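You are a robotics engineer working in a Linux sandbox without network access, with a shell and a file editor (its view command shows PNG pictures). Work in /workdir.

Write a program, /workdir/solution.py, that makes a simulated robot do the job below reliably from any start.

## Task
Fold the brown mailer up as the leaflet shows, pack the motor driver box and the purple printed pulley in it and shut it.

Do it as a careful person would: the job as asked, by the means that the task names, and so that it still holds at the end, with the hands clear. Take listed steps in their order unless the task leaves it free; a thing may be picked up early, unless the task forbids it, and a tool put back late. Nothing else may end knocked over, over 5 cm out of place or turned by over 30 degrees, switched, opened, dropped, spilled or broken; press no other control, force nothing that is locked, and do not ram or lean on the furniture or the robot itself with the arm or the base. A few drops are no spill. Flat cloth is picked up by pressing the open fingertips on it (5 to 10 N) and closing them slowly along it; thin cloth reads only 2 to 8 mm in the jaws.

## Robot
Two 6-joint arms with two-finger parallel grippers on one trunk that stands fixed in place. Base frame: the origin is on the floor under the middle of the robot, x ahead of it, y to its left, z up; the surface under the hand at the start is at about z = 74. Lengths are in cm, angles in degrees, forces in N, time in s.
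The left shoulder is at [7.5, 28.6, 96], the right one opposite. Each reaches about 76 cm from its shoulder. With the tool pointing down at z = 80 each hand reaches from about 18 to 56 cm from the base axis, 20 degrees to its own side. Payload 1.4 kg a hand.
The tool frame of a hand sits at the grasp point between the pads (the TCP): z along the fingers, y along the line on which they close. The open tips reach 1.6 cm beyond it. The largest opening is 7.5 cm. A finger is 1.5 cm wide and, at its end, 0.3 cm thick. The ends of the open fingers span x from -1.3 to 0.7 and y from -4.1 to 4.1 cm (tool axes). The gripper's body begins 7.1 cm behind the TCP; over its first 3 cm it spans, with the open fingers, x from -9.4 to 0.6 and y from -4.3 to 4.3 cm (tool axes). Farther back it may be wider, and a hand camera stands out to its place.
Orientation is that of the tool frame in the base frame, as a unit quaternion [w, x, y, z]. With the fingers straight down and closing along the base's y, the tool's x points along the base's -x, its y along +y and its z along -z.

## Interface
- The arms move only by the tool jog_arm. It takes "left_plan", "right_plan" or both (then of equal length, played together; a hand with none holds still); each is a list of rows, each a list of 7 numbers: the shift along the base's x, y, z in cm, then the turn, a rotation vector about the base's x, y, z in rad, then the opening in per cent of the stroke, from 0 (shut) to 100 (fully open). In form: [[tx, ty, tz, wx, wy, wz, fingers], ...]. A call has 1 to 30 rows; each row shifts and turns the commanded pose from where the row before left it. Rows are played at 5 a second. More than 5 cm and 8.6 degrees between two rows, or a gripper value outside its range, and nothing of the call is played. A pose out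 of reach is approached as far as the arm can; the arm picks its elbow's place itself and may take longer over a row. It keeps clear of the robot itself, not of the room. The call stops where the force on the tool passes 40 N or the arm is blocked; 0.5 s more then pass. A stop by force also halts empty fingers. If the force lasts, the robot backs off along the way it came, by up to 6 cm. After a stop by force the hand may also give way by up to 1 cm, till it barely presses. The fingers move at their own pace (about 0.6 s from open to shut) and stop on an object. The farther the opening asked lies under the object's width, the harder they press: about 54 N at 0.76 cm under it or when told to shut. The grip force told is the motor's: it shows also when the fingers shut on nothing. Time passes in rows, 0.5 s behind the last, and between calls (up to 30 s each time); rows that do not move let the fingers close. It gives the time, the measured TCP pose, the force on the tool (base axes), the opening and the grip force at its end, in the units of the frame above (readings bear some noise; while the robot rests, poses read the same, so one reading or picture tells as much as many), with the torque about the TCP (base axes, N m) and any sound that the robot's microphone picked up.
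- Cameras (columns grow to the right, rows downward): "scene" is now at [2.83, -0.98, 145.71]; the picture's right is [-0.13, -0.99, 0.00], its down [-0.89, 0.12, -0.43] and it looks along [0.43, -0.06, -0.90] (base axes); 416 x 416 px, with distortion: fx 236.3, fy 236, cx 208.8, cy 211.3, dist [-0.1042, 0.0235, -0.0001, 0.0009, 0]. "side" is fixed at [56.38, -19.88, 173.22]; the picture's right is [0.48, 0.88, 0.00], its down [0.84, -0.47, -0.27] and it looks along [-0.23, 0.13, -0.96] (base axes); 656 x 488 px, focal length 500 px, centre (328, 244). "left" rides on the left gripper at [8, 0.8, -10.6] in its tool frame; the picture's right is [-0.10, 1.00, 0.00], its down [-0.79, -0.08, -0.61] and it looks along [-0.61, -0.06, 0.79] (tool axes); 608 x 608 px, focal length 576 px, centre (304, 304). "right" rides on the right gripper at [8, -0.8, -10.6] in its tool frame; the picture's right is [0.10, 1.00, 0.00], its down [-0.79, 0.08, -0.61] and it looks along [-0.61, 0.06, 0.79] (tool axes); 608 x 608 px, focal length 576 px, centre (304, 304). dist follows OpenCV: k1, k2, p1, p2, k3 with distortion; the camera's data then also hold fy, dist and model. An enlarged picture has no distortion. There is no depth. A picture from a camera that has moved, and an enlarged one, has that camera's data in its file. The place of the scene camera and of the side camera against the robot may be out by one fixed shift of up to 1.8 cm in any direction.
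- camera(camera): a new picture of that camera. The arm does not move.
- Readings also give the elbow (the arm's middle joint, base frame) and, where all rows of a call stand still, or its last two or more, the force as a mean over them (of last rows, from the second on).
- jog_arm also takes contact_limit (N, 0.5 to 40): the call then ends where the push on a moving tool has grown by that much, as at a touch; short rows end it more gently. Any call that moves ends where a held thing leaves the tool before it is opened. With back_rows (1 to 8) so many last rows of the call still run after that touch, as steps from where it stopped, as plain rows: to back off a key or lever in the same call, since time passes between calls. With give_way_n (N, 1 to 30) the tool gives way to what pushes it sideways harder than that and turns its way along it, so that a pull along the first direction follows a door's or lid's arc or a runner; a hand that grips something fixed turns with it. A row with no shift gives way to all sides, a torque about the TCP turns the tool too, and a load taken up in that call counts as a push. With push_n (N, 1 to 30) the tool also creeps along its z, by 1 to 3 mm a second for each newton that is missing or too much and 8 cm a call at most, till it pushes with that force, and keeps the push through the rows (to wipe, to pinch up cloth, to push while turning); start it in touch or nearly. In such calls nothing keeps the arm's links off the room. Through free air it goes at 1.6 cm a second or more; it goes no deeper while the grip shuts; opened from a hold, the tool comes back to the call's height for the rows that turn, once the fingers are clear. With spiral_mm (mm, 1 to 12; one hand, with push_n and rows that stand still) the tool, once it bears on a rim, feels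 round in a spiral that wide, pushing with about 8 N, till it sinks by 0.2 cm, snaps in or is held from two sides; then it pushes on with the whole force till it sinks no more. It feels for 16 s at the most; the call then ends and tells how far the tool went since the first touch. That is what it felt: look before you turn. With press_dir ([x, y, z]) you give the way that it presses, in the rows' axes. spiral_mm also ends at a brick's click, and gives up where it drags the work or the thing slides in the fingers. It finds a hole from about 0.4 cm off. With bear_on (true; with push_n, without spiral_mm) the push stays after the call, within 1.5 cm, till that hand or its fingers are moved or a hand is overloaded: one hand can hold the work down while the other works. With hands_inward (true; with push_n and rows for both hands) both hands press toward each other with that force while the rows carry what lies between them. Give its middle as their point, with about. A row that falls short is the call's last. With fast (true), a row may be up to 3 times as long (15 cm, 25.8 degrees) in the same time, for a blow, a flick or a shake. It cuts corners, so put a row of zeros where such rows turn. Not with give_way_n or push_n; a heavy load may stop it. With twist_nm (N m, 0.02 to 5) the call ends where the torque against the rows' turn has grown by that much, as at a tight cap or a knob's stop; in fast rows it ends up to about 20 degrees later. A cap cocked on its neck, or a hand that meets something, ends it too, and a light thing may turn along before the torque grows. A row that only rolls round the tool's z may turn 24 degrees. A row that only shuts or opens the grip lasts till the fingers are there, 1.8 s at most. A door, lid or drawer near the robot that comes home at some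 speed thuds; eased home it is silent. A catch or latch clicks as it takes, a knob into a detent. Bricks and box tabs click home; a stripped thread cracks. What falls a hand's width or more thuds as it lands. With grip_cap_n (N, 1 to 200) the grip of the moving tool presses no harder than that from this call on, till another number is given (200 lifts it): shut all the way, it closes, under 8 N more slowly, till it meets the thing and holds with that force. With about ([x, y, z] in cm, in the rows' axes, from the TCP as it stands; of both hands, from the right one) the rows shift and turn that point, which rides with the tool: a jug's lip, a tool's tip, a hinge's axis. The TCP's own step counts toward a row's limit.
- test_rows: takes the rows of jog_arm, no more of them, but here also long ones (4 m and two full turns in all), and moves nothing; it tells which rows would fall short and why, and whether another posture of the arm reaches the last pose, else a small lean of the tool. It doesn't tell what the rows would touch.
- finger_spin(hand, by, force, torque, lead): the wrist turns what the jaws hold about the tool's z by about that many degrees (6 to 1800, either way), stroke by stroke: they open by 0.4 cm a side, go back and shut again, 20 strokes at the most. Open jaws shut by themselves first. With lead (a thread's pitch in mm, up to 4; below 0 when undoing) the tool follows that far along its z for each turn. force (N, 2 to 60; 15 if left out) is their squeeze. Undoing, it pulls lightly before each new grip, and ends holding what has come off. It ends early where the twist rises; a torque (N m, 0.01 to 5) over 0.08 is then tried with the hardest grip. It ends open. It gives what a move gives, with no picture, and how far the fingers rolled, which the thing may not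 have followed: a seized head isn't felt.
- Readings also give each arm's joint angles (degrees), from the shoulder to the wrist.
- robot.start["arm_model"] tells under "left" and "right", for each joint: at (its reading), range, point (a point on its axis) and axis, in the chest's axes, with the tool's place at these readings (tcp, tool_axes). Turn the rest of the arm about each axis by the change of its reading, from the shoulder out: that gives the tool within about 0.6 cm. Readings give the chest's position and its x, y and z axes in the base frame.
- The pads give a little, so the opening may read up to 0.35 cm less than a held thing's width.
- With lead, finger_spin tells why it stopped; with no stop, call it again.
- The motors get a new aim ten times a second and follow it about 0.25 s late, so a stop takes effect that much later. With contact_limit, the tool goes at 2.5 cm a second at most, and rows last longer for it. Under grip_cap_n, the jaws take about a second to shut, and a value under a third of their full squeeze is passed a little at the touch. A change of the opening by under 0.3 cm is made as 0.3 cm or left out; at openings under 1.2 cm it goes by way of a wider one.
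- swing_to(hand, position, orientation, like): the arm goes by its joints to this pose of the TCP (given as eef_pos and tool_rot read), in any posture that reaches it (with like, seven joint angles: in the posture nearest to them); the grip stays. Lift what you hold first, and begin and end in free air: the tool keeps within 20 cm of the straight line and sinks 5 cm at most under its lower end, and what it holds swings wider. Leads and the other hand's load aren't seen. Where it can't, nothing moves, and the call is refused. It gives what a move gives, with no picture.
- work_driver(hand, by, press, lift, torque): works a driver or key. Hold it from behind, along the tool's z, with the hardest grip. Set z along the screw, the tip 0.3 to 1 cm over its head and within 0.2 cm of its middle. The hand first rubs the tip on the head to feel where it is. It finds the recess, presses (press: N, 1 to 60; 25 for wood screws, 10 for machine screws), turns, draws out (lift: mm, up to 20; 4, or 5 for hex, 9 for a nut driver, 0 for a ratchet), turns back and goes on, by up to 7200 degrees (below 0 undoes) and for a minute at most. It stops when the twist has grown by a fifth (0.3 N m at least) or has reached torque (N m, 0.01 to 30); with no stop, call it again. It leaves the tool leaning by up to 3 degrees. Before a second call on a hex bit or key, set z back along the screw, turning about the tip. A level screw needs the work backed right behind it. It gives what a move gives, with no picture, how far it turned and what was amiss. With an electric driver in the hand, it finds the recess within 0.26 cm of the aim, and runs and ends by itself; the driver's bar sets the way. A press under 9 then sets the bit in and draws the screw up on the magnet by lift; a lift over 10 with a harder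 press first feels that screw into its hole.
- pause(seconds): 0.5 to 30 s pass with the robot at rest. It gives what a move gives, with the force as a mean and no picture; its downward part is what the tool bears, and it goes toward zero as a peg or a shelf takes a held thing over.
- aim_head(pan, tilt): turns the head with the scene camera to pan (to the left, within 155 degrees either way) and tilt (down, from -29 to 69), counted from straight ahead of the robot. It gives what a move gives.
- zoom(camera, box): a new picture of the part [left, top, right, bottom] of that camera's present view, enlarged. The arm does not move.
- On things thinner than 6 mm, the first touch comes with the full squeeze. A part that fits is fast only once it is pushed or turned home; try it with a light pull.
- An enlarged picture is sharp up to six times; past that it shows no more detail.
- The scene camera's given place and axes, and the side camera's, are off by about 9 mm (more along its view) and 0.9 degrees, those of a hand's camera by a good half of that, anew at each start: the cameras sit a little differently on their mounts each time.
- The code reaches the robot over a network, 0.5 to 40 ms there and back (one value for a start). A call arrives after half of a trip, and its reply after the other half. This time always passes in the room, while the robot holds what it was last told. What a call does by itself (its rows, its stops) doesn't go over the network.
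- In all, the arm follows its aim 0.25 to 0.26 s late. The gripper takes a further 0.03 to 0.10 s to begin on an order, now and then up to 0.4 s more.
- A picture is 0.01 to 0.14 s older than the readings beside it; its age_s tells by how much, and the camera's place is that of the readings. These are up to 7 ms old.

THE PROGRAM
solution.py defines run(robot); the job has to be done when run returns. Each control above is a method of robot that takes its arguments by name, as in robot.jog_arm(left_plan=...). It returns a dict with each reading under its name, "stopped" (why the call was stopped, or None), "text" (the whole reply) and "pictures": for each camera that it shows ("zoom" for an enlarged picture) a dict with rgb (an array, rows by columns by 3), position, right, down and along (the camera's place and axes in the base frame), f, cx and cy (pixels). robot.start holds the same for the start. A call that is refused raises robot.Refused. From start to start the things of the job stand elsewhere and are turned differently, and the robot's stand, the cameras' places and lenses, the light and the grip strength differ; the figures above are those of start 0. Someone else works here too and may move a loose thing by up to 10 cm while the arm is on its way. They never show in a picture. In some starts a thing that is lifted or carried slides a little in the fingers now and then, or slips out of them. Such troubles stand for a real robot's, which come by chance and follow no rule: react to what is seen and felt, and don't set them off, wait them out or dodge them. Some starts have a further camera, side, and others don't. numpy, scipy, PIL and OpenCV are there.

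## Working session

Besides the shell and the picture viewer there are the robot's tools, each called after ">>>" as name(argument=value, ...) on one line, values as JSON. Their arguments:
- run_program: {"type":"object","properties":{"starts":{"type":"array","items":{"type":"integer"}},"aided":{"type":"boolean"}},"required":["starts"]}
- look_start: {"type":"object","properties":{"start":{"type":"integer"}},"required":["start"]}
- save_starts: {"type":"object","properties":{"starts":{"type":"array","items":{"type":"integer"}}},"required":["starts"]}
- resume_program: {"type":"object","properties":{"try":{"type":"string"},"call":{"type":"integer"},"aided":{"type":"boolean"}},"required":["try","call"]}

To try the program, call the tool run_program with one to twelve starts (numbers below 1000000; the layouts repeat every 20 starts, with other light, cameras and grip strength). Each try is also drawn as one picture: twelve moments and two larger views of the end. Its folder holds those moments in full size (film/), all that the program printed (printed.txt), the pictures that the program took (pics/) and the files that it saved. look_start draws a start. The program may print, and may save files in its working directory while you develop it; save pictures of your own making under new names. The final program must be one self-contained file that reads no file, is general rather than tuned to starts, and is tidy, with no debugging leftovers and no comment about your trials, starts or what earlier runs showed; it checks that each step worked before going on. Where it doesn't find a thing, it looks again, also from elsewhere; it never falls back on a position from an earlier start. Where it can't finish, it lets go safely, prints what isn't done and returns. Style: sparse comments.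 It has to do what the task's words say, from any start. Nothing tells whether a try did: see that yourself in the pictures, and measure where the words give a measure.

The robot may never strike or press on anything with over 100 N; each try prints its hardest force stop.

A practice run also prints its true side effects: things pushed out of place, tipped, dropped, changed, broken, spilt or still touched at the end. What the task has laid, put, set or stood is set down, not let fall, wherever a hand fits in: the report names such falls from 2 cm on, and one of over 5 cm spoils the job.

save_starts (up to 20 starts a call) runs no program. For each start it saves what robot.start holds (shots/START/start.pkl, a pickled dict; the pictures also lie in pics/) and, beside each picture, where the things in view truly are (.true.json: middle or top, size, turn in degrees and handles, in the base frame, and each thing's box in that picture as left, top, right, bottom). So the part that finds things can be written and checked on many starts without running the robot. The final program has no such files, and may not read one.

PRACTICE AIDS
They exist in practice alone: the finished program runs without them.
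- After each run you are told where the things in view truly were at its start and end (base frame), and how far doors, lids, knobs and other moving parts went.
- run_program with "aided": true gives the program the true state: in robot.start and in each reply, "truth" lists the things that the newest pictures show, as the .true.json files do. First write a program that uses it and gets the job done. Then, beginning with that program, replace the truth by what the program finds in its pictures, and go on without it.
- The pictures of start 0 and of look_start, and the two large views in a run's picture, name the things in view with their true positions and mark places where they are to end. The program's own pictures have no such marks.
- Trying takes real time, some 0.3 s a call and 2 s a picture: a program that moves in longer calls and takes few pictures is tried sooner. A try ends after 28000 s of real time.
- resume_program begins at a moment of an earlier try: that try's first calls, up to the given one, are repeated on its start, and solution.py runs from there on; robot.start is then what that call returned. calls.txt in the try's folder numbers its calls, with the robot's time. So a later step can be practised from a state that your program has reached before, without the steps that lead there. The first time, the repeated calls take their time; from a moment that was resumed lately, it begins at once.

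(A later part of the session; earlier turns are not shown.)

View /workdir/v/b.png

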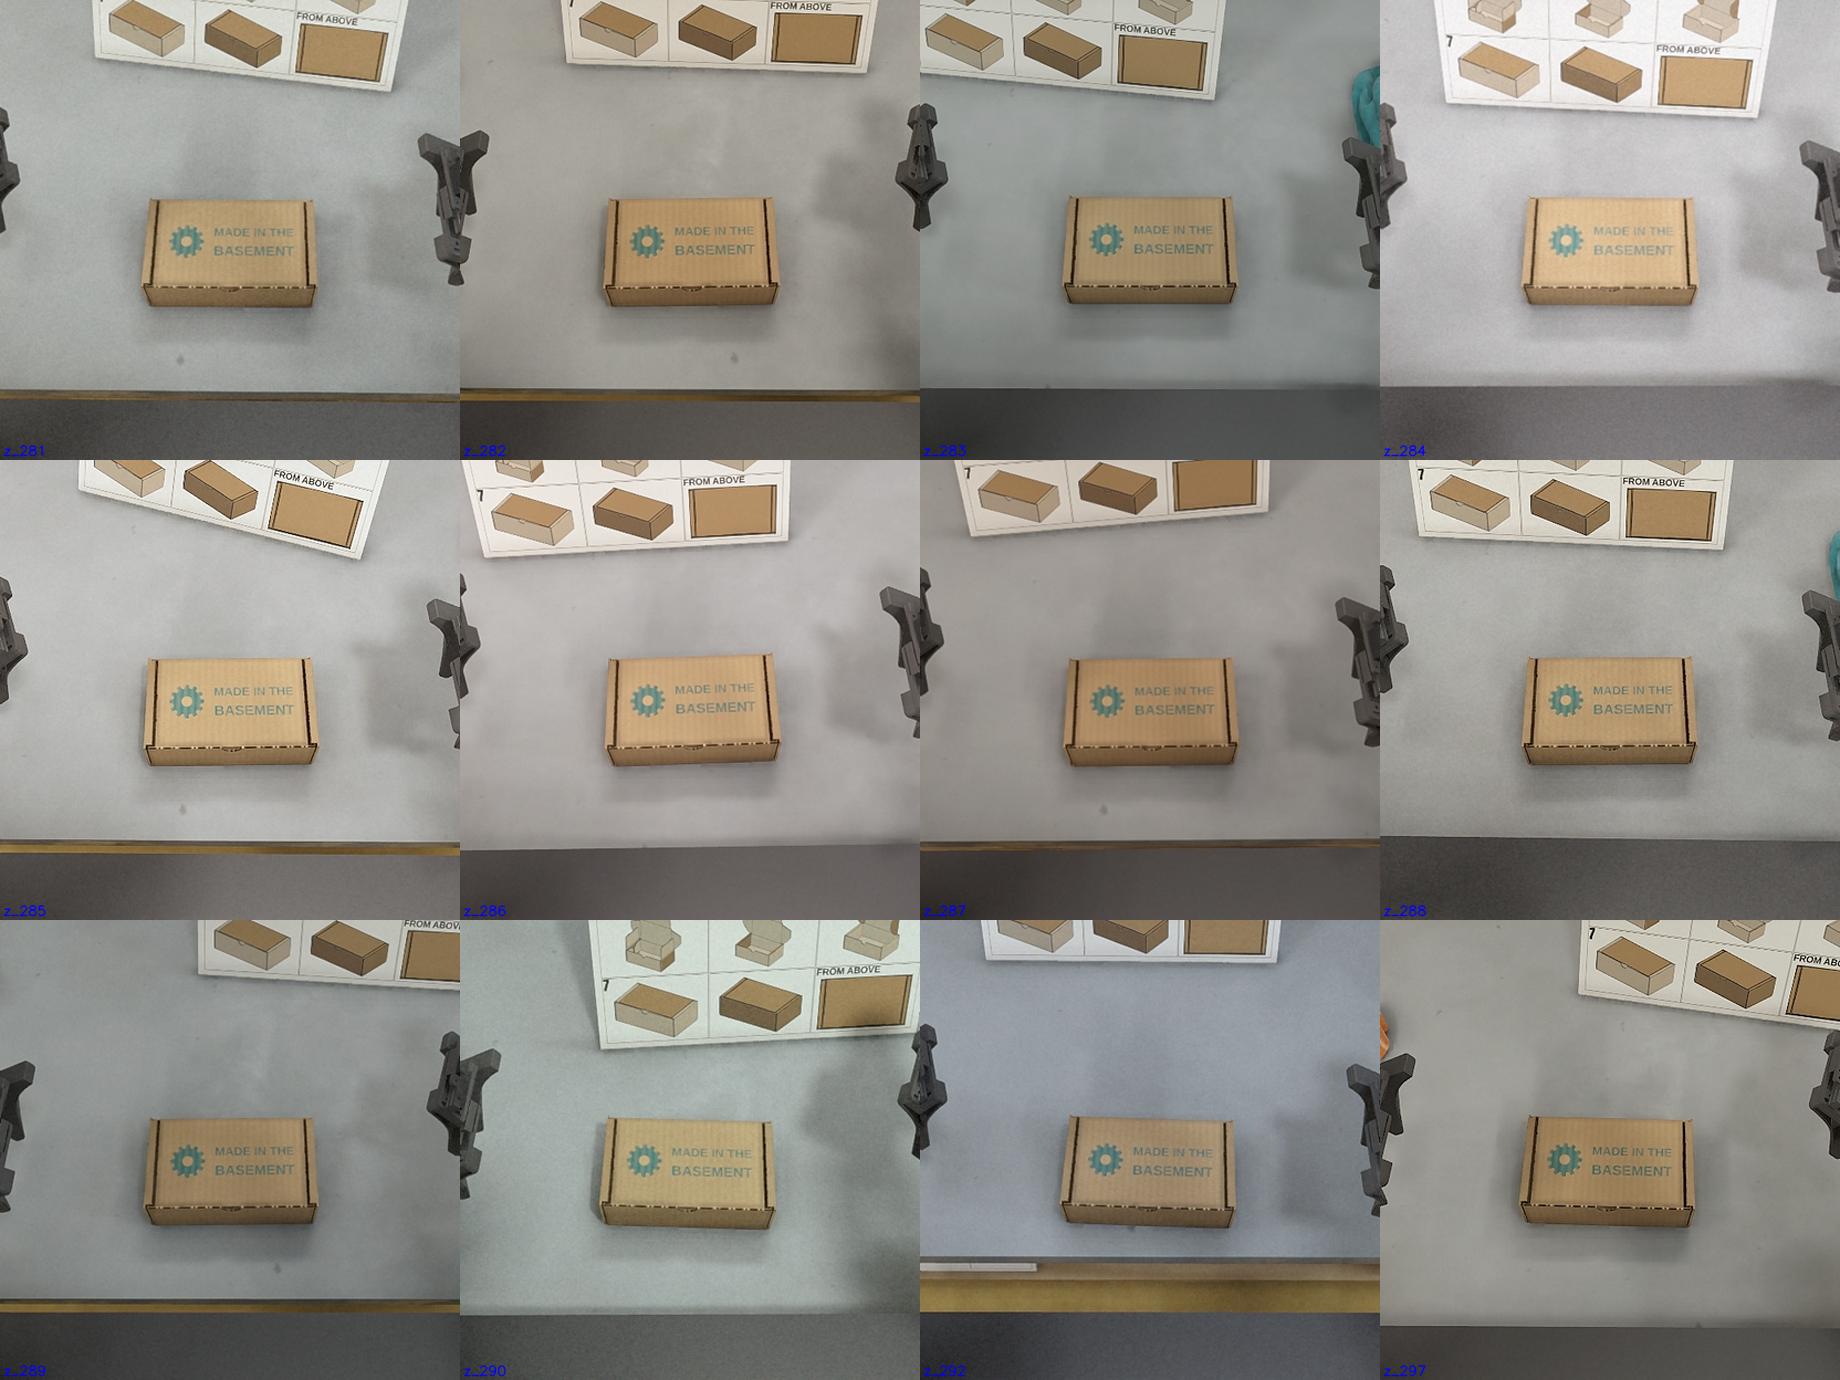

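View /workdir/v/a.png

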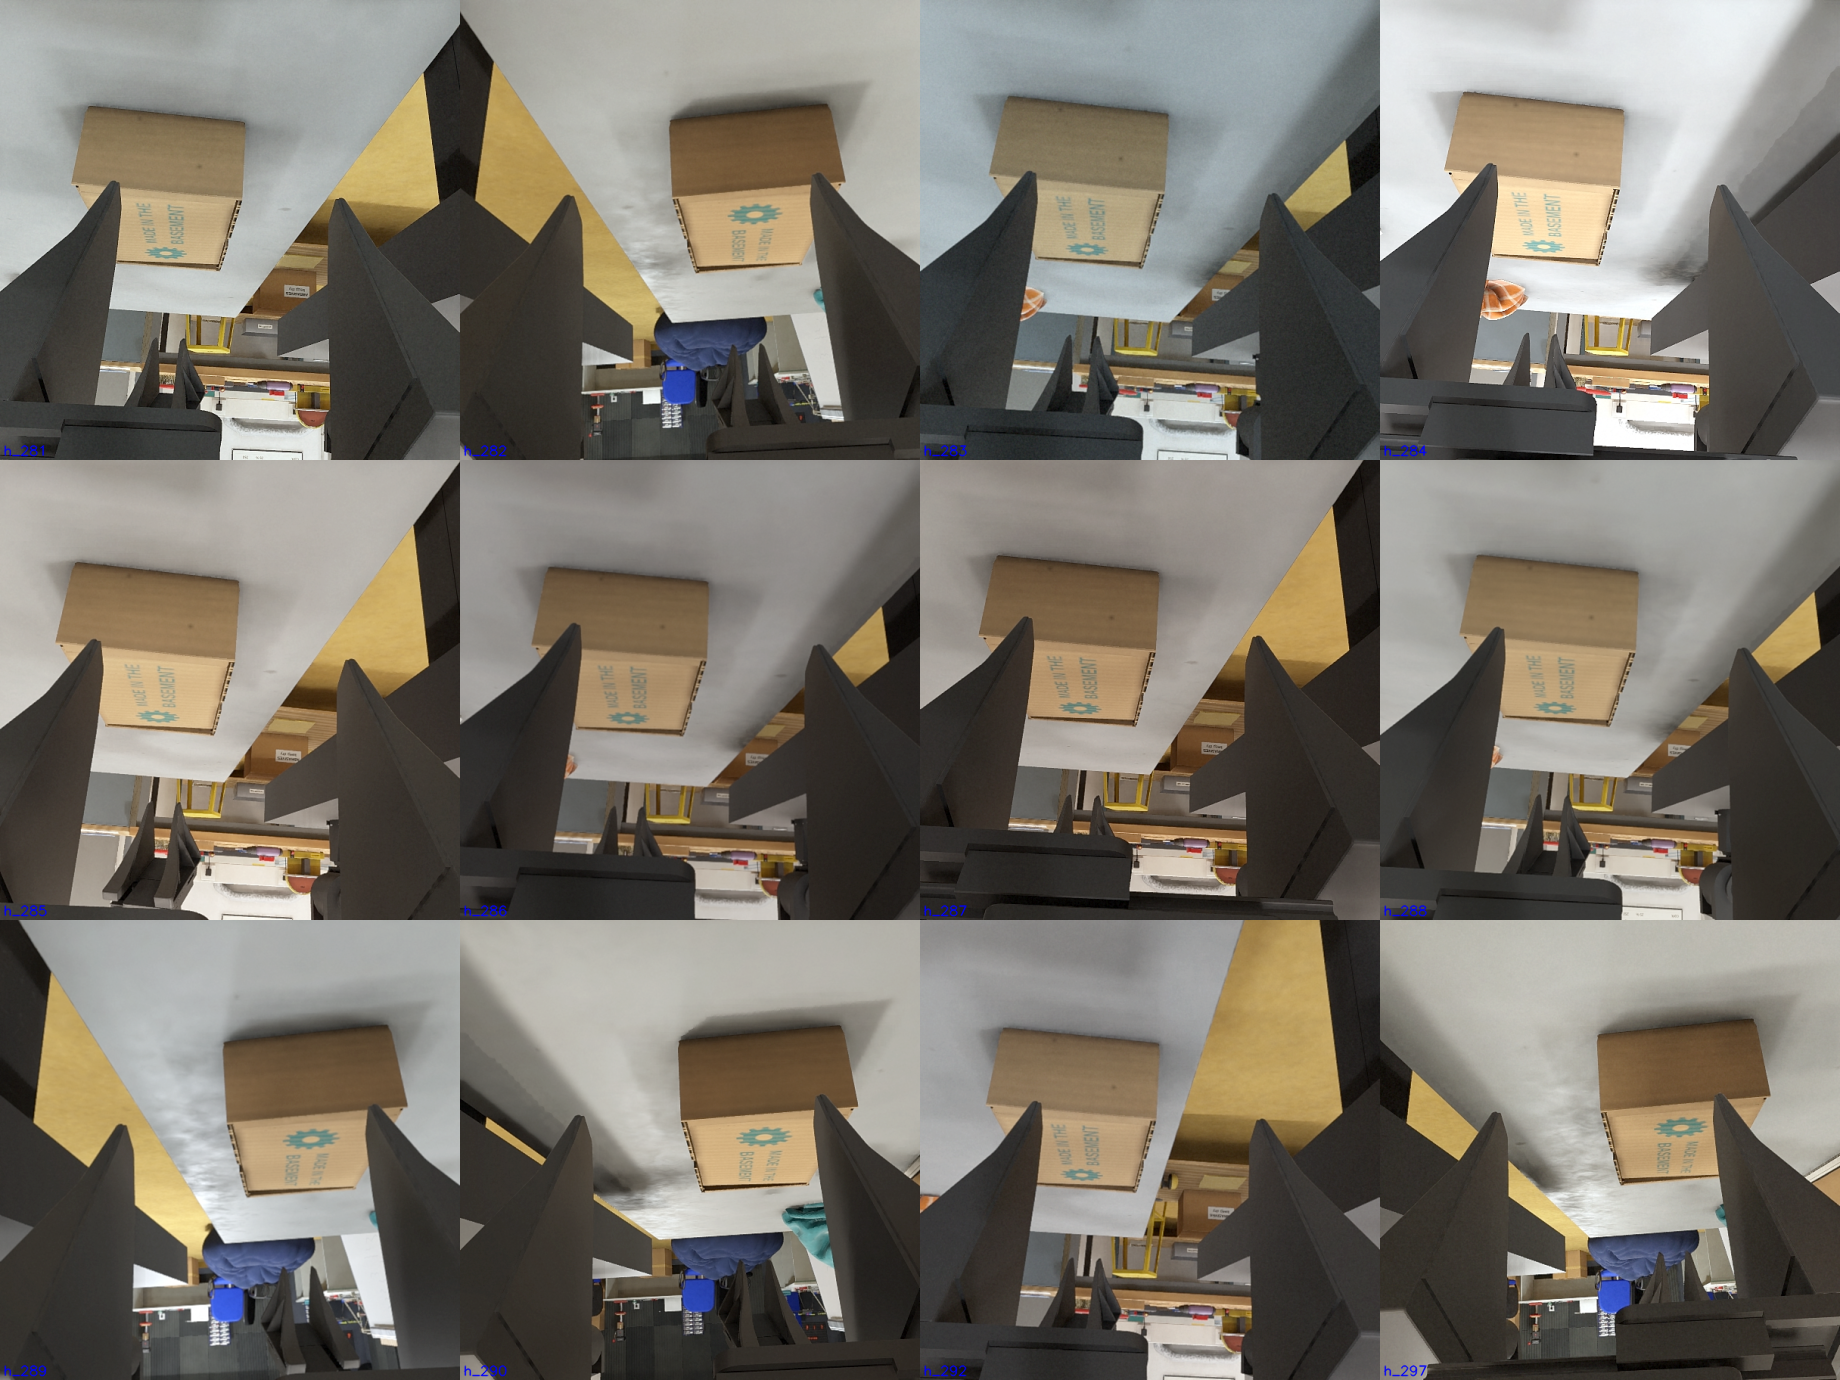

